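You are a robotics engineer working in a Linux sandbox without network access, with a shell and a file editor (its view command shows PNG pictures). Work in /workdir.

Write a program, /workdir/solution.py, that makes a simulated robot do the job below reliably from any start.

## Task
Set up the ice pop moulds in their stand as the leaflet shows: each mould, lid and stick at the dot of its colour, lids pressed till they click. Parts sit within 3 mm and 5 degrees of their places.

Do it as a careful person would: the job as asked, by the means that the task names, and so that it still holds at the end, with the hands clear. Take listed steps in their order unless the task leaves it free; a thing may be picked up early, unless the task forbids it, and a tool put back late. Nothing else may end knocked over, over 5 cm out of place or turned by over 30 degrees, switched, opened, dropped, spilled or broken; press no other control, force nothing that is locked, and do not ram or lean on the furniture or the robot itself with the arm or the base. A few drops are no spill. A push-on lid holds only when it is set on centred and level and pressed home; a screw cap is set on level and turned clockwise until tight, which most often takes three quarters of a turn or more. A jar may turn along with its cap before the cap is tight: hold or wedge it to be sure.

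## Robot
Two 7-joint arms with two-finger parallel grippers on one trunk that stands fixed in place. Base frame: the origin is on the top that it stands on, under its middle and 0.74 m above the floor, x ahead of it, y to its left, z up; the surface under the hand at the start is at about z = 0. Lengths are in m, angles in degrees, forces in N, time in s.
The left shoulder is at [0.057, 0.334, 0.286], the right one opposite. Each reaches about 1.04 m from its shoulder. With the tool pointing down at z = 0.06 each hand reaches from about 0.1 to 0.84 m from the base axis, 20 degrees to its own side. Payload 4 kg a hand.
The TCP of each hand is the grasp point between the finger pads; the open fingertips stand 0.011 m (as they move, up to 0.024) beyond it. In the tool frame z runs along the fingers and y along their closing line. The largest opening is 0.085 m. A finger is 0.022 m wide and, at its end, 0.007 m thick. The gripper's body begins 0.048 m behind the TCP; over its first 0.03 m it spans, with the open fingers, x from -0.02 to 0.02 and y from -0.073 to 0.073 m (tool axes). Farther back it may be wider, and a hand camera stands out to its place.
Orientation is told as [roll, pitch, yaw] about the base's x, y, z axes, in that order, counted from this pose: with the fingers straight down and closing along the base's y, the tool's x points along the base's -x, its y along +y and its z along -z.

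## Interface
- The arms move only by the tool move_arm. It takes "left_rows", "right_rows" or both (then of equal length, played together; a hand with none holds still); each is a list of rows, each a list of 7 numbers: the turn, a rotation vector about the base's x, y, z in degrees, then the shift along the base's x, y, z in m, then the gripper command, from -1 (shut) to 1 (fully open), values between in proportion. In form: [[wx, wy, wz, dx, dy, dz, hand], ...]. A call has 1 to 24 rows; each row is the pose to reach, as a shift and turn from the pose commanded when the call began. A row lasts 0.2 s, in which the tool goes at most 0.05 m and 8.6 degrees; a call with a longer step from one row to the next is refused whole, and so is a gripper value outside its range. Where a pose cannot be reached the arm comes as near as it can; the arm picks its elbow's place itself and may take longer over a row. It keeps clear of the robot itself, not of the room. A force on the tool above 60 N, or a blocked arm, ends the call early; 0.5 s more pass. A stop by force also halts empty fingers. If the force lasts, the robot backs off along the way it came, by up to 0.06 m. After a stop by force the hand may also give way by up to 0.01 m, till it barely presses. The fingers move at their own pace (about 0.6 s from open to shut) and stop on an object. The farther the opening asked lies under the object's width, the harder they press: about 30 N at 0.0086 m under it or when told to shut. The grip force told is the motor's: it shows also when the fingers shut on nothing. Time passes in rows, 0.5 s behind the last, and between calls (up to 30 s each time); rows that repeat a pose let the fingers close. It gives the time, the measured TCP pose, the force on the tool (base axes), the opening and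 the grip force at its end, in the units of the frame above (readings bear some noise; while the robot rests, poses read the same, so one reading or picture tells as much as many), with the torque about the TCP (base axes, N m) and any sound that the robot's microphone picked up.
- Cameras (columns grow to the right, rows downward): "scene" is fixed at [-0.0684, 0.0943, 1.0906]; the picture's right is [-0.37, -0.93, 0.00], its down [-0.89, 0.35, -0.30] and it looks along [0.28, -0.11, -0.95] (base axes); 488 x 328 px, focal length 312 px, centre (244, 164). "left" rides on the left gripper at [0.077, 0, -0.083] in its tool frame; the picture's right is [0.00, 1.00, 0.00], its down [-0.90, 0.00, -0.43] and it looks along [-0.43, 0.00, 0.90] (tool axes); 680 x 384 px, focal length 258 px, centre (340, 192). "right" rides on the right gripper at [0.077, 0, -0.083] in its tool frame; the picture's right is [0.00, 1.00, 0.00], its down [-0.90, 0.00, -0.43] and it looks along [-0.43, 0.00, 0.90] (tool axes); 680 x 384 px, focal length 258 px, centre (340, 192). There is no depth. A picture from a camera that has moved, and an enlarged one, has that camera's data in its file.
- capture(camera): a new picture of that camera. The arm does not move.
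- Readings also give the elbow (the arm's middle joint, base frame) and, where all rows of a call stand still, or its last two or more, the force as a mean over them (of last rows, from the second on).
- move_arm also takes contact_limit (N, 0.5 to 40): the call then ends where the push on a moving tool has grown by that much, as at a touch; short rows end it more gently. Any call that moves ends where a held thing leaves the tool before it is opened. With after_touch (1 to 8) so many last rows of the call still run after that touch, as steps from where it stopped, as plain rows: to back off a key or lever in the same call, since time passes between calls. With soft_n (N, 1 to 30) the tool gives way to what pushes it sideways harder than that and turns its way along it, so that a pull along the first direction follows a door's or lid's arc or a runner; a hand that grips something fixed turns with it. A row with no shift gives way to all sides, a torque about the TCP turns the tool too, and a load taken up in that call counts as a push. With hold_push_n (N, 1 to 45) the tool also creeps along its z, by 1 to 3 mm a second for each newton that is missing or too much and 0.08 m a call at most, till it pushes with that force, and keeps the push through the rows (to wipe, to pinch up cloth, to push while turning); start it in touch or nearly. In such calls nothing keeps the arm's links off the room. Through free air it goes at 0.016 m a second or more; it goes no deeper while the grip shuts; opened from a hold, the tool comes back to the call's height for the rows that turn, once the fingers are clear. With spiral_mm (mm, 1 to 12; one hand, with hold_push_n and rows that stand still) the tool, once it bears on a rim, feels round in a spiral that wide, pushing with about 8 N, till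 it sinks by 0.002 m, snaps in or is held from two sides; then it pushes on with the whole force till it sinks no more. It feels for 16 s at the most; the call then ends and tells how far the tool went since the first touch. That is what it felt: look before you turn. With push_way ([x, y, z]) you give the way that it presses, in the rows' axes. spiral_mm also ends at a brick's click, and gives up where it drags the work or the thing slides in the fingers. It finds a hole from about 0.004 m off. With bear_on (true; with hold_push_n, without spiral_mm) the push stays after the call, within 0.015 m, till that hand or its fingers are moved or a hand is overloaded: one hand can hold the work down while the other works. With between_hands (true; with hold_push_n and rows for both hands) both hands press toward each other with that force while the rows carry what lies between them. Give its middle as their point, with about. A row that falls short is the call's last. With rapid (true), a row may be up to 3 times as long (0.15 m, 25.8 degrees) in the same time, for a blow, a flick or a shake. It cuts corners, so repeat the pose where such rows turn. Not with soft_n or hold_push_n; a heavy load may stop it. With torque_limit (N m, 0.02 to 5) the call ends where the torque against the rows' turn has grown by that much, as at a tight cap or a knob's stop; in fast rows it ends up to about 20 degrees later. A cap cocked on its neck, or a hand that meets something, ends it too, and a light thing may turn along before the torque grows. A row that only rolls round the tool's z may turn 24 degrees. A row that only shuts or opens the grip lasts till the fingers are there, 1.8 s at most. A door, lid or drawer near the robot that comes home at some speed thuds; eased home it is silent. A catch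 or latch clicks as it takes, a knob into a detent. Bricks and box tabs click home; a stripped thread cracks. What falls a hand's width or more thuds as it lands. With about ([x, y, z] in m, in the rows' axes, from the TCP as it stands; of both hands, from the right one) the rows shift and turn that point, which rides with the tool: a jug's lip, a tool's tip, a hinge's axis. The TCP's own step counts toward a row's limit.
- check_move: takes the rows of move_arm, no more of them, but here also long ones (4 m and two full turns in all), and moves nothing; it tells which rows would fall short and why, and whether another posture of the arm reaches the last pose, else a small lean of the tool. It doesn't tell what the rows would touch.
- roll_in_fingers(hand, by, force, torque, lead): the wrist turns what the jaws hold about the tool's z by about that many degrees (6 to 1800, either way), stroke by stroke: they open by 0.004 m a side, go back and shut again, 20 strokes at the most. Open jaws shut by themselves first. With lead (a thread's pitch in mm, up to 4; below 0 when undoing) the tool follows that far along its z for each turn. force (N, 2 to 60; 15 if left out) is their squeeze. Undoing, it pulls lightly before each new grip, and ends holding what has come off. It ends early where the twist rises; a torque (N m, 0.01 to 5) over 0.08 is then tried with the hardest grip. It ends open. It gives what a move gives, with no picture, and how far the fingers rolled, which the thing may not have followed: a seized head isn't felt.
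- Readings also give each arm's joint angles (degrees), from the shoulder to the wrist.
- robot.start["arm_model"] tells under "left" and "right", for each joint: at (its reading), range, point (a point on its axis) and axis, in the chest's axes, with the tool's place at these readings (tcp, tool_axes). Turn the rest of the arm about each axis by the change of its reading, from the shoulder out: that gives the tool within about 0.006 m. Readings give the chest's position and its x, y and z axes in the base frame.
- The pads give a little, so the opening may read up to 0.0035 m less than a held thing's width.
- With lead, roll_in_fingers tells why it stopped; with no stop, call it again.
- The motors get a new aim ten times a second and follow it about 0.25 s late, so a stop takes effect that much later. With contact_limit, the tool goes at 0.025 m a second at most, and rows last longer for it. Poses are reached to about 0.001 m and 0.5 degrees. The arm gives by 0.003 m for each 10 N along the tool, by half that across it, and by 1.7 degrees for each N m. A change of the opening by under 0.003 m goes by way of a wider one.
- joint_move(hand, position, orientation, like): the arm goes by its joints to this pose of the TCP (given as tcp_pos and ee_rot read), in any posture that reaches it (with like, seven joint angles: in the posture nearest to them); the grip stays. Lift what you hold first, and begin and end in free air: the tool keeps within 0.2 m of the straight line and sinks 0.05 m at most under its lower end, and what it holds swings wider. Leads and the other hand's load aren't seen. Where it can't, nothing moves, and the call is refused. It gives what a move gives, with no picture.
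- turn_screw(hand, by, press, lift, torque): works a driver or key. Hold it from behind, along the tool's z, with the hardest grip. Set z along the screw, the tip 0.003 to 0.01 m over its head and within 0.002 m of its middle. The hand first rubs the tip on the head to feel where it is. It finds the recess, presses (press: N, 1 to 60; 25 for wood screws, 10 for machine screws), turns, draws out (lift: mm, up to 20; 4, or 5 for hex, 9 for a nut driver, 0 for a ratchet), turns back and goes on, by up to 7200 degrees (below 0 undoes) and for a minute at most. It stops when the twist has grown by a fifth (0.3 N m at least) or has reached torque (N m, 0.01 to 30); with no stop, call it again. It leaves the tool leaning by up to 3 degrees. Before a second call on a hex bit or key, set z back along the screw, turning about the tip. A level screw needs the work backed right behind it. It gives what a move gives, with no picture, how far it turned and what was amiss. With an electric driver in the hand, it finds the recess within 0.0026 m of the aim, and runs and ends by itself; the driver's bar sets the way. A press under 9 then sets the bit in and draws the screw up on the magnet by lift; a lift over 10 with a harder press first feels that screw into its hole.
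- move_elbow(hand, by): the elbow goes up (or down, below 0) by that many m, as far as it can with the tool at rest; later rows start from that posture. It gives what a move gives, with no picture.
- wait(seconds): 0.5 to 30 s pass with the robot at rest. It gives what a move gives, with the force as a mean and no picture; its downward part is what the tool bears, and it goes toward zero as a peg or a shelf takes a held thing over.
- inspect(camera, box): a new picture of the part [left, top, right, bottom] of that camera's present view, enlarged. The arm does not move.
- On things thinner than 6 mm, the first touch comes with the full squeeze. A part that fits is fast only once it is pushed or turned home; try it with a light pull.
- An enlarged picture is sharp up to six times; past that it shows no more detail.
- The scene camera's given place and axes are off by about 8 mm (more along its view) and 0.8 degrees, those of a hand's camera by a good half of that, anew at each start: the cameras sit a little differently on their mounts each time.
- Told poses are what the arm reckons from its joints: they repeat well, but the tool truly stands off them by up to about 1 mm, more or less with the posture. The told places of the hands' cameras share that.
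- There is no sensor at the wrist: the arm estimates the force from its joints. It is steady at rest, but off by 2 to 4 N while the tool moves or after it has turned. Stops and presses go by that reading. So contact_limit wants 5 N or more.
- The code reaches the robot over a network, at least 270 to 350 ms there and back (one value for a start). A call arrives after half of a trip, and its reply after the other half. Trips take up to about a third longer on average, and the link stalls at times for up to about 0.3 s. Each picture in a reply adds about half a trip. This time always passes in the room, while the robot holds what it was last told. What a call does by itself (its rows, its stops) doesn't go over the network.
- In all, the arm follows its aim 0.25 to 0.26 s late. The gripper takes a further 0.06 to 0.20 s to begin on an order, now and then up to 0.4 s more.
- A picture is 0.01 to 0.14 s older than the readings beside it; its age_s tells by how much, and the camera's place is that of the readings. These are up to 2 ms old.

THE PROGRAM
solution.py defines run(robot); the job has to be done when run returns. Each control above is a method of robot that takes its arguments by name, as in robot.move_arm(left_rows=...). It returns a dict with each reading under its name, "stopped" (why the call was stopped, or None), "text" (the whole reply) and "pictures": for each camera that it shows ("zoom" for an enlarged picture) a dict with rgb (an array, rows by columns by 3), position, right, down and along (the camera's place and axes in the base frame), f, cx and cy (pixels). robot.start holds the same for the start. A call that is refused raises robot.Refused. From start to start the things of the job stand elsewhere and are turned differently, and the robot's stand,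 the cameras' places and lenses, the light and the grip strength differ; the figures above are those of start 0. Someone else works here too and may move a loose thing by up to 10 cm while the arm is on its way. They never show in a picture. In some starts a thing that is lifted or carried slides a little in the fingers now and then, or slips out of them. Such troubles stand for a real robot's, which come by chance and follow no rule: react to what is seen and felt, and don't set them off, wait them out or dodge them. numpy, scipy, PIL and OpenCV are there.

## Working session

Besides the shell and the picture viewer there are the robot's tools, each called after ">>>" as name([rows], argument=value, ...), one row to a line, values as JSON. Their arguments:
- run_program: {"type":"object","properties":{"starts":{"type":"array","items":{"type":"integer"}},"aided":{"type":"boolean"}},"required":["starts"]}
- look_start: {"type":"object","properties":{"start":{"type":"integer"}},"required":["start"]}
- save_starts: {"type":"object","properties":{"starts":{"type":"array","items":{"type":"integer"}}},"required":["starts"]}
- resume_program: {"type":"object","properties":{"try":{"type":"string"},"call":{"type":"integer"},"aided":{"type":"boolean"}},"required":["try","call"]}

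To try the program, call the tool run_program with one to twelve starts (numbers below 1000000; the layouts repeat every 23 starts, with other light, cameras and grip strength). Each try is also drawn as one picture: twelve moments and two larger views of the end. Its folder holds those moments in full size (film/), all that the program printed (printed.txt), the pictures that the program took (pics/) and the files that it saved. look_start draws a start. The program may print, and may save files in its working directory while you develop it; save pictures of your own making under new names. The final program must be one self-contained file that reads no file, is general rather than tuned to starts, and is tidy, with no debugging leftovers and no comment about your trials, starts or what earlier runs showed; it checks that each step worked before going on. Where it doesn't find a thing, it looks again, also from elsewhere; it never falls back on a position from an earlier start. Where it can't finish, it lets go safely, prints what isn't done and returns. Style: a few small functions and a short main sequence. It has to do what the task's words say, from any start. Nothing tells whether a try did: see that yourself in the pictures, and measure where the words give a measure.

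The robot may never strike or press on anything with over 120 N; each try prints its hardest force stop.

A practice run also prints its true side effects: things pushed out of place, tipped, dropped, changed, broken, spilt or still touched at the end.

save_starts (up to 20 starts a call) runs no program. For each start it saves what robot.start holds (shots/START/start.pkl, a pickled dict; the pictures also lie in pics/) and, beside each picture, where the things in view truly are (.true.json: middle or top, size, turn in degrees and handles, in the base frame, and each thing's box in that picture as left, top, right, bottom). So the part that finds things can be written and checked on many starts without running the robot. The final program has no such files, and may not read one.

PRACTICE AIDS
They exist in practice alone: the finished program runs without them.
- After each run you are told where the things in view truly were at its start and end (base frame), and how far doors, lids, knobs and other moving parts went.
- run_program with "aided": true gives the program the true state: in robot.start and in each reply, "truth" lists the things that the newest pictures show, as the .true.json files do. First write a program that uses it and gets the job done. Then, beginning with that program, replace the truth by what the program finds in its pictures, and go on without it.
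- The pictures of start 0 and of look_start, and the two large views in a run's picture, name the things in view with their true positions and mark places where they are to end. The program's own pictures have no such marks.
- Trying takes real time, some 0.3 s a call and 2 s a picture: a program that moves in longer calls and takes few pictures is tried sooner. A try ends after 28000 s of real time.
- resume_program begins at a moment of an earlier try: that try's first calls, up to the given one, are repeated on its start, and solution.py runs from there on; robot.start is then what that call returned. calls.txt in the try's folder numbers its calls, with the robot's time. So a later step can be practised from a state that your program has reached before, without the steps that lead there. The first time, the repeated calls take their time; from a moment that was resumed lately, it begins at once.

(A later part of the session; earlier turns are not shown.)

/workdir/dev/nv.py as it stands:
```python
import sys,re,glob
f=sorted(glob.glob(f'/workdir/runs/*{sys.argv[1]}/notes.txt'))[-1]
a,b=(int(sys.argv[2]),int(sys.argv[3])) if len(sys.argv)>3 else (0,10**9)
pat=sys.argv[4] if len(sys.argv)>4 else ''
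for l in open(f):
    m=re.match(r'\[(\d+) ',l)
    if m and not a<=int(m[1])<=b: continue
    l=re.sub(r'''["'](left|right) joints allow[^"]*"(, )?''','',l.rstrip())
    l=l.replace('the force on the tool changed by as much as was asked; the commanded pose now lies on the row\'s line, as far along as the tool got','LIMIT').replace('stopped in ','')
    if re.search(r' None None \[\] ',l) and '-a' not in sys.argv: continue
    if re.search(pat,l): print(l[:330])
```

>>> run_program(starts=[18,19,20,21,22,7], aided=true)

```text
start 18: the program ran to its end; ended at 1908 s after 962 calls; force stops 0; side effects: none; picture: runs/017_start18/film.png
truly, at the start (base frame, m): mould stand middle [0.269, -0.143, 0.043], turned -85.0 degrees; slotted plate middle [0.392, -0.123, 0.005], turned -89.0 degrees; red mould middle [0.246, 0.07, 0.042], turned -74.0 degrees; red stick middle [0.405, -0.51, 0.06], turned -98.0 degrees; orange mould middle [0.083, 0.046, 0.042], turned -154.0 degrees; orange stick middle [0.415, -0.437, 0.06], turned -98.0 degrees; yellow mould middle [0.462, 0.157, 0.042], turned 123.0 degrees; yellow stick middle [0.401, -0.544, 0.06], turned -98.0 degrees; green mould middle [0.218, 0.168, 0.042], turned -53.0 degrees; green stick middle [0.425, -0.363, 0.06], turned -98.0 degrees; blue mould middle [0.386, 0.193, 0.042], turned -71.0 degrees; blue stick middle [0.41, -0.473, 0.06], turned -98.0 degrees; purple mould middle [0.19, 0.239, 0.042], turned 6.0 degrees; purple stick middle [0.42, -0.4, 0.06], turned -98.0 degrees; red lid middle [0.218, -0.388, 0.011], turned -109.0 degrees; orange lid middle [0.268, -0.48, 0.011], turned 91.0 degrees
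truly, at the end (base frame, m): mould stand middle [0.269, -0.143, 0.043], turned -85.0 degrees; slotted plate middle [0.273, -0.143, 0.079], turned 95.0 degrees; red mould middle [0.263, -0.029, 0.053], turned -85.0 degrees; red stick middle [0.263, -0.029, 0.092], turned -85.0 degrees; orange mould middle [0.267, -0.074, 0.053], turned -86.0 degrees; orange stick middle [0.267, -0.074, 0.092], turned -85.0 degrees; yellow mould middle [0.271, -0.119, 0.053], turned 95.0 degrees; green mould middle [0.275, -0.166, 0.053], turned 95.0 degrees; blue mould middle [0.279, -0.212, 0.053], turned -84.0 degrees; blue stick middle [0.28, -0.212, 0.092], turned -84.0 degrees; purple mould middle [0.283, -0.258, 0.053], turned 95.0 degrees; purple stick middle [0.283, -0.258, 0.092], turned -84.0 degrees; red lid middle [0.263, -0.029, 0.1], turned -85.0 degrees; orange lid middle [0.267, -0.074, 0.1], turned -86.0 degrees; yellow lid middle [0.271, -0.119, 0.1], turned 95.0 degrees; blue lid middle [0.279, -0.212, 0.1], turned -84.0 degrees
plate: it is not between the fingers
orange mould: it is not between the fingers
orange mould: it slipped out of the fingers
orange mould: it is not where it was
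green mould: it is not between the fingers
green mould: it slipped out of the fingers
yellow lid: it is not between the fingers
purple lid: it is not between the fingers
All parts are in place.
t 1908 real 2098 cpu 197 calls 962

start 19: the program ran to its end; ended at 1705 s after 863 calls; force stops 0; side effects: none; picture: runs/017_start19/film.png
truly, at the start (base frame, m): mould stand middle [0.215, 0.172, 0.043], turned -82.0 degrees; slotted plate middle [0.361, 0.176, 0.005], turned -86.0 degrees; red mould middle [0.302, 0.403, 0.042], turned 156.0 degrees; red stick middle [0.435, -0.219, 0.06], turned -84.0 degrees; orange mould middle [0.228, 0.442, 0.042], turned 43.0 degrees; orange stick middle [0.427, -0.145, 0.06], turned -84.0 degrees; yellow mould middle [0.414, 0.557, 0.042], turned -168.0 degrees; yellow stick middle [0.439, -0.253, 0.06], turned -84.0 degrees; green stick middle [0.418, -0.072, 0.06], turned -84.0 degrees; blue mould middle [0.332, 0.488, 0.042], turned 8.0 degrees; blue stick middle [0.431, -0.182, 0.06], turned -84.0 degrees; purple mould middle [0.169, 0.627, 0.042], turned 97.0 degrees; purple stick middle [0.422, -0.108, 0.06], turned -84.0 degrees; red lid middle [0.109, -0.086, 0.011], turned -6.0 degrees; orange lid middle [0.309, -0.242, 0.011], turned -137.0 degrees; yellow lid middle [0.193, -0.043, 0.011], turned -88.0 degrees
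truly, at the end (base frame, m): mould stand middle [0.215, 0.172, 0.043], turned -82.0 degrees; slotted plate middle [0.219, 0.172, 0.079], turned -82.0 degrees; red mould middle [0.203, 0.286, 0.053], turned 98.0 degrees; red stick middle [0.202, 0.286, 0.092], turned -83.0 degrees; orange mould middle [0.209, 0.241, 0.053], turned -83.0 degrees; orange stick middle [0.209, 0.241, 0.092], turned -83.0 degrees; yellow mould middle [0.215, 0.195, 0.053], turned 98.0 degrees; yellow stick middle [0.215, 0.194, 0.092], turned 98.0 degrees; green mould middle [0.221, 0.148, 0.053], turned -82.0 degrees; green stick middle [0.221, 0.148, 0.092], turned -82.0 degrees; blue mould middle [0.227, 0.104, 0.053], turned -82.0 degrees; blue stick middle [0.227, 0.104, 0.092], turned 98.0 degrees; purple mould middle [0.234, 0.059, 0.053], turned -82.0 degrees; purple stick middle [0.233, 0.059, 0.092], turned -84.0 degrees; red lid middle [0.203, 0.286, 0.1], turned -82.0 degrees; orange lid middle [0.209, 0.241, 0.1], turned -83.0 degrees
plate: it doesn't show clearly in the fingers
yellow lid: it is not between the fingers
yellow lid: it is not where it was
orange stick: it is not between the fingers
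blue stick: it is not between the fingers
purple stick: it is not between the fingers
All parts are in place.
t 1704 real 1853 cpu 148 calls 863

start 20: the program ran to its end; ended at 1023 s after 511 calls; force stops 0; side effects: none; picture: runs/017_start20/film.png
truly, at the start (base frame, m): mould stand middle [0.25, -0.032, 0.043], turned -89.0 degrees; slotted plate middle [0.429, -0.006, 0.005], turned -86.0 degrees; red mould middle [0.4, 0.248, 0.042], turned 175.0 degrees; red stick middle [0.445, -0.427, 0.06], turned -81.0 degrees; orange mould middle [0.121, 0.066, 0.042], turned 92.0 degrees; orange stick middle [0.433, -0.354, 0.06], turned -81.0 degrees; yellow mould middle [0.488, 0.251, 0.042], turned -91.0 degrees; yellow stick middle [0.451, -0.461, 0.06], turned -81.0 degrees; green mould middle [0.099, 0.187, 0.042], turned -155.0 degrees; green stick middle [0.421, -0.281, 0.06], turned -81.0 degrees; blue mould middle [0.321, 0.228, 0.042], turned 96.0 degrees; blue stick middle [0.439, -0.391, 0.06], turned -81.0 degrees; purple mould middle [0.257, 0.32, 0.042], turned -120.0 degrees; purple stick middle [0.427, -0.318, 0.06], turned -81.0 degrees; red lid middle [0.229, -0.281, 0.011], turned 87.0 degrees; orange lid middle [0.288, -0.398, 0.011], turned -55.0 degrees
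truly, at the end (base frame, m): mould stand middle [0.25, -0.032, 0.043], turned -89.0 degrees; slotted plate middle [0.254, -0.031, 0.079], turned -89.0 degrees; red stick middle [0.253, 0.084, 0.092], turned -89.0 degrees; orange mould middle [0.082, 0.047, 0.013], turned -26.0 degrees; orange stick middle [0.433, -0.354, 0.06], turned -81.0 degrees; yellow stick middle [0.253, -0.008, 0.092], turned -88.0 degrees; green mould middle [0.253, -0.054, 0.053], turned 91.0 degrees; green stick middle [0.253, -0.054, 0.092], turned -87.0 degrees; blue mould middle [0.254, -0.1, 0.053], turned 91.0 degrees; blue stick middle [0.254, -0.099, 0.092], turned -88.0 degrees; purple mould middle [0.254, -0.145, 0.053], turned -89.0 degrees; purple stick middle [0.255, -0.145, 0.092], turned -88.0 degrees; red lid middle [0.252, 0.083, 0.1], turned 91.0 degrees; orange lid middle [0.288, -0.398, 0.011], turned -55.0 degrees; yellow lid middle [0.253, -0.007, 0.1], turned 90.0 degrees; green lid middle [0.253, -0.054, 0.1], turned -89.0 degrees
orange mould: it is not between the fingers
orange mould: no hand can get at it
yellow mould: it is not between the fingers
orange mould: no hand can get at it
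orange mould: no hand can get at it
Not in place: orange mould, orange lid, orange stick
t 1023 real 1210 cpu 71 calls 511

start 21: the program ran to its end; ended at 1685 s after 806 calls; force stops 0; side effects: none; picture: runs/017_start21/film.png
truly, at the start (base frame, m): mould stand middle [0.28, -0.142, 0.043], turned -84.0 degrees; slotted plate middle [0.39, -0.13, 0.005], turned -90.0 degrees; red mould middle [0.307, 0.091, 0.042], turned 27.0 degrees; red stick middle [0.45, -0.516, 0.06], turned -80.0 degrees; orange mould middle [0.142, 0.024, 0.042], turned -61.0 degrees; orange stick middle [0.438, -0.443, 0.06], turned -80.0 degrees; yellow mould middle [0.366, 0.263, 0.042], turned 25.0 degrees; yellow stick middle [0.456, -0.549, 0.06], turned -80.0 degrees; green mould middle [0.143, 0.126, 0.042], turned -166.0 degrees; green stick middle [0.425, -0.37, 0.06], turned -80.0 degrees; blue mould middle [0.228, 0.125, 0.042], turned 136.0 degrees; blue stick middle [0.444, -0.479, 0.06], turned -80.0 degrees; purple mould middle [0.075, 0.209, 0.042], turned -111.0 degrees; purple stick middle [0.432, -0.406, 0.06], turned -80.0 degrees; red lid middle [0.276, -0.494, 0.011], turned -153.0 degrees; orange lid middle [0.355, -0.54, 0.011], turned -65.0 degrees
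truly, at the end (base frame, m): mould stand middle [0.28, -0.142, 0.043], turned -84.0 degrees; slotted plate middle [0.283, -0.141, 0.079], turned -84.0 degrees; red mould middle [0.271, -0.028, 0.053], turned -84.0 degrees; red stick middle [0.271, -0.027, 0.092], turned -84.0 degrees; orange mould middle [0.096, -0.027, 0.013], turned 154.0 degrees; orange stick middle [0.438, -0.443, 0.06], turned -80.0 degrees; yellow mould middle [0.28, -0.118, 0.053], turned -85.0 degrees; yellow stick middle [0.28, -0.118, 0.092], turned -85.0 degrees; green mould middle [0.285, -0.164, 0.053], turned -84.0 degrees; green stick middle [0.285, -0.163, 0.092], turned -83.0 degrees; blue mould middle [0.289, -0.21, 0.053], turned -84.0 degrees; blue stick middle [0.289, -0.209, 0.092], turned -84.0 degrees; purple mould middle [0.295, -0.255, 0.053], turned 96.0 degrees; purple stick middle [0.295, -0.255, 0.092], turned -83.0 degrees; red lid middle [0.271, -0.028, 0.1], turned -84.0 degrees; orange lid middle [0.355, -0.54, 0.011], turned -65.0 degrees
red mould: it is not between the fingers
red mould: no hand can get at it
orange mould: it is not between the fingers
orange mould: no hand can get at it
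yellow mould: it is not between the fingers
green mould: it is not between the fingers
green mould: no hand can get at it
orange mould: no hand can get at it
orange mould: no hand can get at it
yellow lid: it is not between the fingers
green lid: it is not between the fingers
Not in place: orange mould, orange lid, orange stick
t 1685 real 1772 cpu 137 calls 806

start 22: the program ran to its end; ended at 2231 s after 1091 calls; force stops 0; side effects: none; picture: runs/017_start22/film.png
truly, at the start (base frame, m): mould stand middle [0.22, 0.083, 0.043], turned -95.0 degrees; slotted plate middle [0.392, 0.034, 0.005], turned -90.0 degrees; red mould middle [0.3, 0.307, 0.042], turned 129.0 degrees; red stick middle [0.409, -0.32, 0.06], turned -90.0 degrees; orange mould middle [0.114, 0.232, 0.042], turned -172.0 degrees; orange stick middle [0.409, -0.246, 0.06], turned -90.0 degrees; yellow mould middle [0.378, 0.449, 0.042], turned 140.0 degrees; yellow stick middle [0.409, -0.354, 0.06], turned -90.0 degrees; green mould middle [0.2, 0.401, 0.042], turned -126.0 degrees; green stick middle [0.41, -0.172, 0.06], turned -90.0 degrees; blue mould middle [0.398, 0.292, 0.042], turned 20.0 degrees; blue stick middle [0.409, -0.283, 0.06], turned -90.0 degrees; purple mould middle [0.281, 0.465, 0.042], turned 176.0 degrees; purple stick middle [0.41, -0.209, 0.06], turned -90.0 degrees; orange lid middle [0.319, -0.308, 0.011], turned 38.0 degrees; yellow lid middle [0.203, -0.136, 0.011], turned 59.0 degrees
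truly, at the end (base frame, m): mould stand middle [0.22, 0.083, 0.043], turned -95.0 degrees; slotted plate middle [0.224, 0.082, 0.079], turned -95.0 degrees; red mould middle [0.234, 0.198, 0.053], turned 85.0 degrees; red stick middle [0.234, 0.198, 0.092], turned -95.0 degrees; orange mould middle [0.231, 0.151, 0.053], turned -94.0 degrees; orange stick middle [0.231, 0.151, 0.092], turned -94.0 degrees; yellow mould middle [0.227, 0.105, 0.053], turned 85.0 degrees; yellow stick middle [0.227, 0.104, 0.092], turned 86.0 degrees; green mould middle [0.222, 0.059, 0.053], turned 85.0 degrees; green stick middle [0.223, 0.06, 0.092], turned -95.0 degrees; blue mould middle [0.218, 0.014, 0.053], turned -95.0 degrees; blue stick middle [0.219, 0.014, 0.092], turned -95.0 degrees; purple mould middle [0.214, -0.033, 0.053], turned 85.0 degrees; purple stick middle [0.214, -0.033, 0.092], turned -94.0 degrees; red lid middle [0.234, 0.198, 0.1], turned 85.0 degrees; orange lid middle [0.231, 0.151, 0.1], turned 86.0 degrees
plate: it is not between the fingers
plate: it is not between the fingers
green mould: it is not between the fingers
blue mould: it is not between the fingers
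orange lid: it is not between the fingers
orange lid: it is not where it was
orange lid: it slipped out of the fingers
orange lid: it slipped out of the fingers
yellow stick: it is not between the fingers
All parts are in place.
t 2231 real 2367 cpu 264 calls 1091

start 7: the program ran to its end; ended at 4395 s after 1824 calls; force stops 0; side effects: none; picture: runs/017_start7/film.png
truly, at the start (base frame, m): mould stand middle [0.272, -0.205, 0.043], turned -93.0 degrees; slotted plate middle [0.395, -0.147, 0.005], turned -91.0 degrees; red mould middle [0.3, 0.009, 0.042], turned 15.0 degrees; red stick middle [0.522, -0.514, 0.06], turned -62.0 degrees; orange mould middle [0.082, -0.076, 0.042], turned -141.0 degrees; orange stick middle [0.487, -0.449, 0.06], turned -62.0 degrees; yellow mould middle [0.273, 0.206, 0.042], turned -18.0 degrees; yellow stick middle [0.539, -0.544, 0.06], turned -62.0 degrees; green mould middle [0.228, 0.127, 0.042], turned -36.0 degrees; green stick middle [0.452, -0.384, 0.06], turned -62.0 degrees; blue mould middle [0.303, 0.093, 0.042], turned 174.0 degrees; blue stick middle [0.505, -0.481, 0.06], turned -62.0 degrees; purple mould middle [0.158, 0.062, 0.042], turned -82.0 degrees; purple stick middle [0.469, -0.416, 0.06], turned -62.0 degrees; red lid middle [0.244, -0.473, 0.011], turned -95.0 degrees; orange lid middle [0.275, -0.567, 0.011], turned 23.0 degrees
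truly, at the end (base frame, m): mould stand middle [0.25, -0.203, 0.043], turned -113.0 degrees; slotted plate middle [0.254, -0.205, 0.079], turned -113.0 degrees; red mould middle [0.299, -0.1, 0.053], turned -113.0 degrees; red stick middle [0.299, -0.1, 0.092], turned 67.0 degrees; orange mould middle [0.281, -0.142, 0.053], turned -112.0 degrees; orange stick middle [0.527, -0.346, 0.004], turned -119.0 degrees; yellow mould middle [0.263, -0.184, 0.053], turned -113.0 degrees; yellow stick middle [0.263, -0.184, 0.092], turned -113.0 degrees; green mould middle [0.246, -0.226, 0.053], turned -114.0 degrees; green stick middle [0.246, -0.226, 0.092], turned -114.0 degrees; blue mould middle [0.067, -0.244, 0.013], turned 142.0 degrees; blue stick middle [0.504, -0.481, 0.06], turned -61.0 degrees; purple mould middle [0.097, -0.047, 0.013], turned -62.0 degrees; purple stick middle [0.469, -0.417, 0.06], turned -61.0 degrees; red lid middle [0.299, -0.1, 0.1], turned -113.0 degrees; orange lid middle [0.281, -0.142, 0.1], turned 67.0 degrees
red mould: it is not between the fingers
red mould: no hand can get at it
blue mould: it is not between the fingers
blue mould: there is no clear way for the right hand
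blue mould: there is no clear way for the left hand
blue mould: there is no clear way for the right hand
blue mould: there is no clear way for the left hand
blue mould: there is no clear way for the left hand
blue mould: there is no clear way for the right hand
blue mould: there is no clear way for the right hand
blue mould: there is no clear way for the left hand
blue mould: there is no clear way for the left hand
purple mould: it is not between the fingers
purple mould: no hand can get at it
blue mould: there is no clear way for the left hand
blue mould: there is no clear way for the right hand
blue mould: there is no clear way for the left hand
blue mould: there is no clear way for the right hand
blue mould: there is no clear way for the left hand
blue mould: there is no clear way for the right hand
blue mould: there is no clear way for the left hand
blue mould: there is no clear way for the right hand
blue mould: there is no clear way for the left hand
blue mould: there is no clear way for the right hand
purple mould: no hand can get at it
purple mould: no hand can get at it
orange lid: it is not between the fingers
orange lid: its place doesn't show clearly
orange lid: its place doesn't show clearly
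orange lid: its place doesn't show clearly
orange lid: it doesn't go in
orange lid: its place doesn't show clearly
orange lid: its place doesn't show clearly
orange lid: its place doesn't show clearly
orange lid: it is not between the fingers
orange lid: it is not between the fingers
yellow lid: the right hand was held up
yellow lid: it doesn't go in
yellow lid: the right hand was held up
yellow lid: the right hand was held up
yellow lid: the left hand was held up
yellow lid: the left hand was held up
yellow lid: the left hand was held up
green lid: it is not between the fingers
orange lid: its place doesn't show clearly
orange lid: its place doesn't show clearly
orange lid: its place doesn't show clearly
orange stick: it is not between the fingers
orange stick: no hand can get at it
orange stick: no hand can get at it
orange stick: no hand can get at it
Not in place: blue mould, purple mould, blue lid, purple lid, orange stick, blue stick, purple stick
t 4394 real 4577 cpu 635 calls 1824
```

```bash
cd /workdir/dev; for r in 18 19 20 21 22; do echo "## $r"; python3 nv.py 017_start$r 0 5000 'DROP|PRINT|TRUE|RELAY|REFUSED|any_pose|thud' | cut -c1-200; done
```

```text
## 18
[48 t151] DROP plate [385.7, -124.6, 124.5] r[-0.2, 0.0, 91.4]
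[49 t153]     right None None ['heard: thud'] [0.3393, -0.0853, 0.1464] F [0.1, -0.2, -0.8] w 0.0708
[50 t154] PRINT plate: it is not between the fingers
[77 t211] any_pose 4 0.97 paint 0.48 tilt 0 low -0.1
[77 t211] examine    TRUE [381.0, -123.0, 5.0] tilt 0 yaw -89.0 got [381.0, -123.0, 4.0]
[140 t324] DROP orange mould [200.4, -12.1, 121.9] r[-0.5, -2.7, 66.2]
[141 t326]     right None None ['heard: thud'] [0.1942, -0.0213, 0.2213] F [-1.1, 0.6, -0.7] w 0.0619
[142 t328] PRINT orange mould: it is not between the fingers
[166 t386] any_pose 3 0.83 paint 0.97 tilt 86 low -0.2
[166 t386] examine    TRUE [125.0, 7.0, 13.0] tilt 87 yaw 155.0 got [124.0, 7.0, 13.0]
[166 t386] choose ==== orange mould right w50 o64 lean110 cost21.0 at [162.3, -10.5, 10.0] r[14.5, 86.2, 169.1] RELAY [397.7, 305.1, 11.2] r[14.5, 86.2, 26.2]
[199 t459] any_pose 4 0.91 paint 1.00 tilt 87 low -0.3
[199 t459] examine    TRUE [439.0, 314.0, 13.0] tilt 87 yaw 12.0 got [438.0, 312.0, 12.0]
[199 t459] choose ==== orange mould left w50 o64 lean50 cost6.7 at [397.4, 303.9, 9.9] r[-2.2, 86.6, 9.4] RELAY [711.0, 315.9, 1.0] r[0.0, 0.0, 1.0]
[214 t495]     left None row 6 (left hand): the held thing left the tool; the commanded pose is now the measured one ['heard: thud'] [0.7, 0.3159, 0.1386] F [2.8, 2.5, -0.7] w 0.0
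[214 t495] PRINT orange mould: it slipped out of the fingers
[240 t556] any_pose 3 0.66 paint 0.99 tilt 86 low -1.0
[240 t556] examine    TRUE [730.0, 215.0, 13.0] tilt 87 yaw -117.0 got [730.0, 214.0, 15.0]
[240 t556] choose ==== orange mould left w50 o64 lean90 cost20.2 at [748.5, 251.1, 12.5] r[70.3, 79.1, -45.9] RELAY [391.5, 126.2, 14.5] r[70.3, 79.1, -1.7]
[245 t572] PRINT orange mould: it is not where it was
[272 t632] any_pose 3 0.82 paint 0.98 tilt 86 low 0.2
[272 t632] examine    TRUE [730.0, 215.0, 13.0] tilt 87 yaw -117.0 got [729.0, 214.0, 13.0]
[272 t632] choose ==== orange mould left w50 o64 lean90 cost19.5 at [747.7, 251.3, 10.3] r[11.8, -86.2, 51.5] RELAY [391.6, 126.3, 11.1] r[11.8, -86.2, 95.7]
[304 t690] any_pose 4 0.92 paint 1.00 tilt 87 low 0.2
[304 t690] examine    TRUE [405.0, 87.0, 13.0] tilt 87 yaw -72.0 got [404.0, 86.0, 13.0]
[304 t690] choose ==== orange mould right w50 o64 lean50 cost7.7 at [391.2, 125.9, 10.6] r[4.1, -86.6, 103.5] RELAY [678.1, 312.3, 1.0] r[0.0, 0.0, -119.6]
[337 t768] any_pose 3 0.89 paint 0.79 tilt 0 low 0.1
[337 t768] examine    TRUE [680.0, 313.0, 42.0] tilt 0 yaw 60.0 got [679.0, 312.0, 42.0]
[390 t865] DROP green mould [255.6, 110.8, 133.9] r[0.0, 0.0, -58.7]
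[391 t867]     right None None ['heard: thud'] [0.2497, 0.1536, 0.2274] F [0.2, -0.4, -0.1] w 0.0631
[392 t868] PRINT green mould: it is not between the fingers
[419 t924] any_pose 4 0.84 paint 0.99 tilt 81 low 0.9
[419 t924] examine    TRUE [268.0, 62.0, 17.0] tilt 81 yaw -85.0 got [267.0, 63.0, 17.0]
[419 t924] choose ==== green mould right w50 o64 lean90 cost19.7 at [265.4, 104.0, 10.6] r[0.9, 81.0, -86.8] RELAY [302.2, 301.4, 10.7] r[0.9, 81.0, -5.6]
[429 t947] PRINT green mould: it slipped out of the fingers
[458 t1010] any_pose 4 0.89 paint 1.00 tilt 86 low 0.1
[458 t1010] examine    TRUE [295.0, 82.0, 13.0] tilt 87 yaw -103.0 got [294.0, 81.0, 13.0]
[458 t1010] choose ==== green mould left w50 o64 lean50 cost9.4 at [284.5, 40.4, 10.2] r[-1.1, 86.5, 76.1] RELAY [552.0, 214.6, 1.0] r[0.0, 0.0, 60.1]
[490 t1068] any_pose 4 0.84 paint 0.86 tilt 0 low -0.0
[490 t1068] examine    TRUE [552.0, 215.0, 42.0] tilt 0 yaw -120.0 got [551.0, 214.0, 42.0]
[614 t1282] DROP yellow lid [243.8, -139.5, 129.4] r[-0.4, -1.2, 80.8]
[616 t1285] PRINT yellow lid: it is not between the fingers
[642 t1346] any_pose 3 0.69 paint 1.00 tilt 179 low -0.0
[642 t1346] examine    TRUE None got [151.0, -239.0, 11.0]
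[642 t1346] choose ==== yellow lid right w50 o64 lean150 cost26.1 at [150.9, -238.5, 22.1] r[179.5, -0.4, -87.2] RELAY [545.9, 254.5, 18.6] r[180.0, 58.0, -140.5]
[676 t1415] any_pose 4 0.80 paint 1.00 tilt 122 low -0.1
[676 t1415] examine    TRUE None got [553.0, 259.0, 12.0]
[676 t1415] choose ==== yellow lid left w50 o64 lean90 cost8.3 at [545.7, 253.4, 17.5] r[-179.9, -58.3, 39.6] RELAY [409.1, 91.0, 6.7] r[0.0, -38.0, 44.2]
[707 t1485] any_pose 4 0.96 paint 1.00 tilt 0 low -0.4
[707 t1485] examine    TRUE None got [411.0, 94.0, 11.0]
[788 t1619] DROP purple lid [279.7, -262.4, 127.8] r[0.2, 0.6, -90.3]
[790 t1622] PRINT purple lid: it is not between the fingers
[817 t1680] any_pose 4 0.91 paint 1.00 tilt 0 low 90.2
[817 t1680] examine    TRUE None got [283.0, -258.0, 101.0]
[962 t1908] PRINT All parts are in place.
## 19
[72 t173] PRINT plate: it doesn't show clearly in the fingers
[307 t578] DROP yellow lid [203.2, -23.7, 127.2] r[0.1, -0.2, 91.9]
[308 t579]     left None None ['heard: thud'] [0.2316, 0.0301, 0.1768] F [-0.7, -1.0, -0.4] w 0.0372
[309 t581] PRINT yellow lid: it is not between the fingers
[336 t641] any_pose 4 0.94 paint 0.99 tilt 6 low -0.1
[336 t641] examine    TRUE [238.0, -7.0, 12.0] tilt 6 yaw -78.0 got [238.0, -7.0, 12.0]
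[345 t663] PRINT yellow lid: it is not where it was
[373 t723] any_pose 4 0.96 paint 0.99 tilt 6 low -0.7
[373 t723] examine    TRUE [238.0, -7.0, 12.0] tilt 6 yaw -78.0 got [237.0, -8.0, 11.0]
[500 t928] DROP orange stick [459.6, -101.0, 209.8] r[3.5, -4.6, -78.1]
[501 t930]     left None None ['heard: thud'] [0.4912, -0.0649, 0.3155] F [0.4, -1.1, -0.5] w 0.0189
[502 t931] PRINT orange stick: it is not between the fingers
[529 t994] any_pose 4 0.91 paint 1.00 tilt 87 low -0.8
[529 t994] examine    TRUE [452.0, 9.0, 4.0] tilt 87 yaw 71.0 got [452.0, 8.0, 4.0]
[529 t994] choose ==== orange stick right w14 o28 lean110 cost11.6 at [469.8, 60.2, 0.6] r[-41.5, -85.8, 112.6] RELAY [422.3, 269.0, 2.3] r[-41.5, -85.8, -21.9]
[565 t1070] any_pose 4 0.93 paint 1.00 tilt 87 low 0.0
[565 t1070] examine    TRUE [398.0, 319.0, 4.0] tilt 87 yaw -63.0 got [398.0, 318.0, 4.0]
[639 t1217] DROP blue stick [283.5, -38.7, 215.2] r[1.7, -5.9, -81.1]
[640 t1219]     left None None ['heard: thud'] [0.2969, -0.0074, 0.3271] F [0.1, -1.7, 0.2] w 0.0189
[641 t1220] PRINT blue stick: it is not between the fingers
[670 t1288] any_pose 4 0.90 paint 1.00 tilt 87 low -0.6
[670 t1288] examine    TRUE [208.0, -113.0, 4.0] tilt 87 yaw 138.0 got [208.0, -114.0, 4.0]
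[670 t1288] choose ==== blue stick right w14 o28 lean120 cost11.4 at [248.9, -150.4, 0.8] r[-36.4, 86.2, 101.5] RELAY [678.2, -291.1, 2.3] r[-36.4, 86.2, 120.3]
[701 t1351] any_pose 4 0.86 paint 1.00 tilt 87 low -0.8
[701 t1351] examine    TRUE [629.0, -270.0, 4.0] tilt 87 yaw 158.0 got [629.0, -271.0, 3.0]
[733 t1422] DROP purple stick [344.6, -14.3, 134.8] r[-0.1, 0.4, -83.0]
[734 t1424]     right None None ['heard: thud, thud'] [0.3681, -0.0208, 0.2464] F [-2.1, -0.3, 0.3] w 0.0189
[735 t1426] PRINT purple stick: it is not between the fingers
[762 t1485] examine    TRUE [356.0, -8.0, 4.0] tilt 87 yaw 37.0 got None
[775 t1503] examine    TRUE [356.0, -8.0, 4.0] tilt 87 yaw 37.0 got None
[802 t1569] any_pose 4 0.81 paint 1.00 tilt 87 low -1.0
[802 t1569] examine    TRUE [356.0, -8.0, 4.0] tilt 87 yaw 37.0 got [356.0, -8.0, 4.0]
[802 t1569] choose ==== purple stick left w14 o28 lean80 cost10.5 at [399.8, 24.7, 1.0] r[-64.7, -83.1, 101.9] RELAY [560.4, -277.8, 3.0] r[-64.7, -83.1, -5.1]
[840 t1652] any_pose 4 0.87 paint 1.00 tilt 86 low -1.1
[840 t1652] examine    TRUE [541.0, -225.0, 4.0] tilt 87 yaw -71.0 got [540.0, -226.0, 3.0]
[863 t1704] PRINT All parts are in place.
## 20
[96 t220] DROP orange mould [155.6, 57.1, 106.8] r[1.9, -3.6, 91.9]
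[97 t222]     left None None ['heard: thud'] [0.1686, 0.0445, 0.2015] F [-1.8, 1.6, -1.0] w 0.0619
[98 t223] PRINT orange mould: it is not between the fingers
[126 t296] examine    TRUE [82.0, 47.0, 13.0] tilt 87 yaw -26.0 got None
[140 t321] any_pose 3 0.89 paint 1.00 tilt 86 low -0.1
[140 t321] examine    TRUE [82.0, 47.0, 13.0] tilt 87 yaw -26.0 got [81.0, 47.0, 13.0]
[140 t321] PRINT orange mould: no hand can get at it
[150 t346]     left None stopped (left hand): the held thing left the tool; the commanded pose is now the measured one ['heard: thud'] [0.3956, 0.0918, 0.2201] F [-1.6, 1.5, -0.8] w 0.0
[150 t346] PRINT yellow mould: it is not between the fingers
[177 t404] any_pose 4 0.92 paint 0.91 tilt 0 low 0.1
[177 t404] examine    TRUE [460.0, 175.0, 42.0] tilt 0 yaw -92.0 got [459.0, 176.0, 42.0]
[269 t574] PRINT orange mould: no hand can get at it
[281 t608] PRINT orange mould: no hand can get at it
[511 t1023] PRINT Not in place: orange mould, orange lid, orange stick
## 21
[75 t198] DROP red mould [298.3, 52.9, 127.5] r[-0.1, -0.3, -130.2]
[76 t199]     right None None ['heard: thud'] [0.2513, 0.0323, 0.2232] F [-2.1, 1.7, 1.2] w 0.0617
[77 t201] PRINT red mould: it is not between the fingers
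[106 t270] any_pose 4 0.91 paint 1.00 tilt 86 low 0.1
[106 t270] examine    TRUE [286.0, 81.0, 13.0] tilt 87 yaw 100.0 got [285.0, 81.0, 13.0]
[106 t270] PRINT red mould: no hand can get at it
[116 t290] DROP orange mould [182.8, -14.5, 128.3] r[0.1, -0.1, -68.6]
[117 t291]     left None None ['heard: thud'] [0.1771, 0.0502, 0.2266] F [-0.8, 1.0, 1.5] w 0.0629
[118 t293] PRINT orange mould: it is not between the fingers
[142 t354] any_pose 3 0.92 paint 0.94 tilt 86 low 0.3
[142 t354] examine    TRUE [96.0, -27.0, 13.0] tilt 87 yaw 154.0 got [95.0, -26.0, 13.0]
[142 t354] PRINT orange mould: no hand can get at it
[153 t377] DROP yellow mould [308.3, -84.9, 127.0] r[0.3, -0.0, 105.9]
[155 t381] PRINT yellow mould: it is not between the fingers
[184 t444] any_pose 4 0.89 paint 0.98 tilt 85 low -0.3
[184 t444] examine    TRUE [366.0, -70.0, 22.0] tilt 85 yaw -68.0 got [364.0, -69.0, 22.0]
[184 t444] choose ==== yellow mould right w29 o43 lean80 cost18.2 at [325.1, -84.5, 18.8] r[-85.1, 0.2, -68.2] RELAY [387.2, 48.1, 20.1] r[-85.1, 0.2, -24.0]
[218 t508] any_pose 4 0.87 paint 0.99 tilt 85 low -0.4
[218 t508] examine    TRUE [406.0, 86.0, 22.0] tilt 85 yaw -24.0 got [404.0, 86.0, 22.0]
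[218 t508] choose ==== yellow mould left w29 o43 lean40 cost7.9 at [387.2, 48.0, 18.7] r[-85.0, -0.1, -24.3] RELAY [678.1, 312.3, 1.0] r[0.0, 0.0, -119.6]
[249 t571] any_pose 3 0.94 paint 0.76 tilt 0 low -0.2
[249 t571] examine    TRUE [679.0, 312.0, 42.0] tilt 0 yaw -119.0 got [678.0, 313.0, 42.0]
[281 t637] DROP green mould [196.2, 79.9, 129.7] r[-0.3, -0.0, -150.8]
[282 t638]     right None None ['heard: thud'] [0.1769, 0.0689, 0.2262] F [-0.8, -0.1, -1.7] w 0.0629
[283 t640] PRINT green mould: it is not between the fingers
[310 t705] any_pose 4 0.91 paint 1.00 tilt 86 low 0.0
[310 t705] examine    TRUE [209.0, 61.0, 13.0] tilt 87 yaw 156.0 got [207.0, 62.0, 13.0]
[310 t705] PRINT green mould: no hand can get at it
[350 t785] choose ==== red mould right w50 o64 lean50 cost6.5 at [292.2, 39.5, 10.2] r[3.7, -86.4, -83.7] RELAY [514.0, 229.5, 1.0] r[0.0, 0.0, -164.3]
[383 t852] any_pose 4 0.90 paint 0.87 tilt 0 low 0.3
[383 t852] examine    TRUE [514.0, 229.0, 42.0] tilt 0 yaw 16.0 got [513.0, 229.0, 42.0]
[403 t888] PRINT orange mould: no hand can get at it
[415 t923] PRINT orange mould: no hand can get at it
[415 t923] choose ==== green mould left w50 o64 lean100 cost21.6 at [169.0, 78.3, 10.2] r[5.7, 86.4, -17.8] RELAY [366.4, 29.6, 11.1] r[5.7, 86.4, 98.1]
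[446 t980] any_pose 4 0.83 paint 0.91 tilt 86 low 0.2
[446 t980] examine    TRUE [366.0, 71.0, 13.0] tilt 87 yaw -88.0 got [365.0, 71.0, 13.0]
[446 t980] choose ==== green mould left w50 o64 lean50 cost5.5 at [366.0, 29.3, 10.1] r[-4.5, -86.2, -83.4] RELAY [585.5, -412.2, 1.0] r[0.0, 0.0, 142.2]
[482 t1054] any_pose 4 0.89 paint 0.80 tilt 0 low 0.1
[482 t1054] examine    TRUE [588.0, -413.0, 42.0] tilt 0 yaw 142.0 got [587.0, -411.0, 42.0]
[539 t1161] DROP yellow lid [219.3, -215.6, 133.9] r[4.0, -0.1, -47.9]
[540 t1162]     left None None ['heard: thud'] [0.2099, -0.2374, 0.1753] F [1.4, 1.1, -0.8] w 0.026
[541 t1164] PRINT yellow lid: it is not between the fingers
[567 t1233] any_pose 3 0.98 paint 1.00 tilt 3 low 0.1
[567 t1233] examine    TRUE None got [217.0, -215.0, 12.0]
[605 t1308] DROP green lid [219.7, -396.5, 124.9] r[0.1, -0.3, -73.1]
[606 t1309]     right None None ['heard: thud'] [0.1788, -0.4177, 0.1847] F [0.2, 0.1, 0.2] w 0.026
[607 t1311] PRINT green lid: it is not between the fingers
[631 t1372] any_pose 3 0.95 paint 0.99 tilt 0 low -0.0
[631 t1372] examine    TRUE None got [209.0, -398.0, 11.0]
[806 t1685] PRINT Not in place: orange mould, orange lid, orange stick
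## 22
[47 t138] DROP plate [373.9, 40.9, 126.5] r[0.1, 0.1, 89.2]
[48 t140]     left None None ['heard: thud'] [0.3819, 0.0397, 0.1479] F [-1.7, -1.1, -1.1] w 0.0707
[49 t141] PRINT plate: it is not between the fingers
[76 t198] any_pose 4 0.98 paint 0.50 tilt 0 low -0.1
[76 t198] examine    TRUE [370.0, 39.0, 5.0] tilt 0 yaw -90.0 got [371.0, 38.0, 5.0]
[86 t218] PRINT plate: it is not between the fingers
[114 t276] any_pose 4 0.96 paint 0.45 tilt 0 low 0.0
[114 t276] examine    TRUE [366.0, 36.0, 5.0] tilt 0 yaw -86.0 got [366.0, 35.0, 5.0]
[218 t450] PRINT green mould: it is not between the fingers
[245 t508] any_pose 4 0.83 paint 0.99 tilt 85 low -0.0
[245 t508] examine    TRUE [344.0, 147.0, 22.0] tilt 85 yaw 79.0 got [345.0, 146.0, 23.0]
[245 t508] choose ==== green mould right w29 o43 lean50 cost4.8 at [303.5, 154.2, 19.1] r[85.3, -0.2, 78.6] RELAY [414.2, 454.6, 1.0] r[0.0, 0.0, 180.0]
[280 t581] any_pose 4 0.88 paint 0.85 tilt 0 low 0.3
[280 t581] examine    TRUE [414.0, 454.0, 42.0] tilt 0 yaw 180.0 got [415.0, 453.0, 42.0]
[312 t640]     left None stopped (left hand): the held thing left the tool; the commanded pose is now the measured one ['heard: thud'] [0.2229, 0.0154, 0.2201] F [1.2, 0.1, -1.1] w 0.0
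[312 t640] PRINT blue mould: it is not between the fingers
[339 t698] any_pose 4 0.85 paint 1.00 tilt 85 low -0.4
[339 t698] examine    TRUE [360.0, 115.0, 22.0] tilt 85 yaw -60.0 got [361.0, 114.0, 22.0]
[339 t698] choose ==== blue mould left w29 o43 lean50 cost7.2 at [324.6, 92.8, 18.7] r[-84.9, -0.0, -59.5] RELAY [668.2, 481.2, 1.0] r[0.0, 0.0, -15.4]
[369 t756] any_pose 3 0.85 paint 0.92 tilt 0 low 0.3
[369 t756] examine    TRUE [669.0, 482.0, 42.0] tilt 0 yaw -15.0 got [670.0, 482.0, 42.0]
[444 t891] DROP orange lid [404.1, -26.0, 231.4] r[13.4, -6.9, -104.9]
[445 t893]     left None None ['heard: thud'] [0.3965, -0.0251, 0.2667] F [2.2, -1.6, -2.2] w 0.0259
[446 t894] PRINT orange lid: it is not between the fingers
[473 t954] any_pose 4 0.80 paint 0.99 tilt 178 low -0.0
[473 t954] examine    TRUE [394.0, -16.0, 11.0] tilt 180 yaw -102.0 got [395.0, -17.0, 11.0]
[473 t954] choose ==== orange lid left w29 o43 lean170 cost24.2 at [394.9, -17.0, 22.3] r[-179.2, -1.3, 77.8] RELAY [469.5, 350.5, 27.5] r[-122.0, 0.0, 175.1]
[504 t1014] any_pose 4 0.75 paint 1.00 tilt 178 low -0.2
[504 t1014] examine    TRUE [466.0, 330.0, 11.0] tilt 180 yaw -5.0 got [467.0, 329.0, 11.0]
[504 t1014] choose ==== orange lid right w29 o43 lean150 cost24.4 at [467.2, 329.4, 22.0] r[-179.8, -1.6, 175.2] RELAY [354.6, -78.8, 27.5] r[-122.0, 0.0, -12.2]
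[538 t1090] any_pose 4 0.74 paint 0.99 tilt 180 low -0.1
[538 t1090] examine    TRUE [361.0, -53.0, 11.0] tilt 180 yaw 169.0 got [360.0, -53.0, 11.0]
[538 t1090] choose ==== orange lid right w29 o43 lean150 cost24.2 at [360.4, -53.5, 21.9] r[179.9, -0.2, -10.8] RELAY [437.7, 380.9, 27.5] r[-122.0, 0.0, -23.7]
[544 t1111] PRINT orange lid: it is not where it was
[572 t1172] any_pose 4 0.75 paint 0.99 tilt 180 low -0.2
[572 t1172] examine    TRUE [367.0, 24.0, 11.0] tilt 180 yaw 170.0 got [367.0, 24.0, 11.0]
[572 t1172] choose ==== orange lid left w29 o43 lean170 cost24.5 at [367.2, 23.8, 21.8] r[179.7, -0.1, -10.3] RELAY [469.5, 350.5, 27.5] r[-122.0, 0.0, 175.1]
[585 t1211] PRINT orange lid: it slipped out of the fingers
[612 t1267] any_pose 4 0.75 paint 0.99 tilt 180 low -0.2
[612 t1267] examine    TRUE [368.0, 32.0, 11.0] tilt 180 yaw 167.0 got [368.0, 31.0, 11.0]
[612 t1267] choose ==== orange lid right w29 o43 lean170 cost25.1 at [367.9, 31.0, 21.8] r[-179.9, 0.3, -13.3] RELAY [467.9, 331.9, 27.5] r[122.0, 0.0, 175.1]
[648 t1354] any_pose 4 0.74 paint 0.99 tilt 179 low -0.4
[648 t1354] examine    TRUE [471.0, 362.0, 11.0] tilt 180 yaw -5.0 got [472.0, 361.0, 11.0]
[648 t1354] choose ==== orange lid right w29 o43 lean150 cost24.5 at [471.7, 360.9, 21.8] r[-179.6, 1.1, -4.8] RELAY [405.4, 129.5, 27.5] r[122.0, 0.0, -1.8]
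[684 t1430] any_pose 4 0.67 paint 0.99 tilt 179 low 0.1
[684 t1430] examine    TRUE [405.0, 102.0, 11.0] tilt 180 yaw -2.0 got [406.0, 102.0, 11.0]
[684 t1430] choose ==== orange lid right w29 o43 lean160 cost24.6 at [405.7, 101.6, 22.3] r[-179.5, -0.6, 178.0] RELAY [467.9, 331.9, 27.5] r[122.0, 0.0, 175.1]
[719 t1504] any_pose 4 0.76 paint 0.99 tilt 178 low 0.0
[719 t1504] examine    TRUE [471.0, 365.0, 11.0] tilt 180 yaw -2.0 got [471.0, 364.0, 11.0]
[719 t1504] choose ==== orange lid right w29 o43 lean150 cost24.8 at [471.6, 364.1, 22.3] r[179.7, -1.8, 177.8] RELAY [354.6, -78.8, 27.5] r[-122.0, 0.0, -12.2]
[753 t1586] any_pose 4 0.75 paint 0.99 tilt 180 low -0.3
[753 t1586] examine    TRUE [360.0, -49.0, 11.0] tilt 180 yaw 169.0 got [359.0, -49.0, 11.0]
[753 t1586] choose ==== orange lid right w29 o43 lean170 cost24.9 at [359.3, -49.2, 21.8] r[-179.7, 0.1, -11.3] RELAY [467.9, 331.9, 27.5] r[122.0, 0.0, 175.1]
[766 t1632]     right None stopped (right hand): the held thing left the tool; the commanded pose is now the measured one ['heard: thud'] [0.4661, 0.3271, 0.2638] F [2.2, -1.3, 0.9] w 0.0
[766 t1632] PRINT orange lid: it slipped out of the fingers
[898 t1857] any_pose 4 0.90 paint 0.99 tilt 0 low -0.3
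[898 t1857] examine    TRUE [360.0, -124.0, 11.0] tilt 0 yaw -36.0 got [360.0, -124.0, 11.0]
[975 t2001] DROP yellow stick [263.5, 79.4, 145.9] r[0.3, -0.2, -94.8]
[976 t2002]     right None None ['heard: thud'] [0.2894, 0.0862, 0.2579] F [-1.7, 0.4, 2.3] w 0.0189
[977 t2004] PRINT yellow stick: it is not between the fingers
[1006 t2071] any_pose 4 0.85 paint 1.00 tilt 87 low 0.2
[1006 t2071] examine    TRUE [311.0, 67.0, 4.0] tilt 87 yaw 47.0 got [311.0, 66.0, 4.0]
[1091 t2231] PRINT All parts are in place.
```

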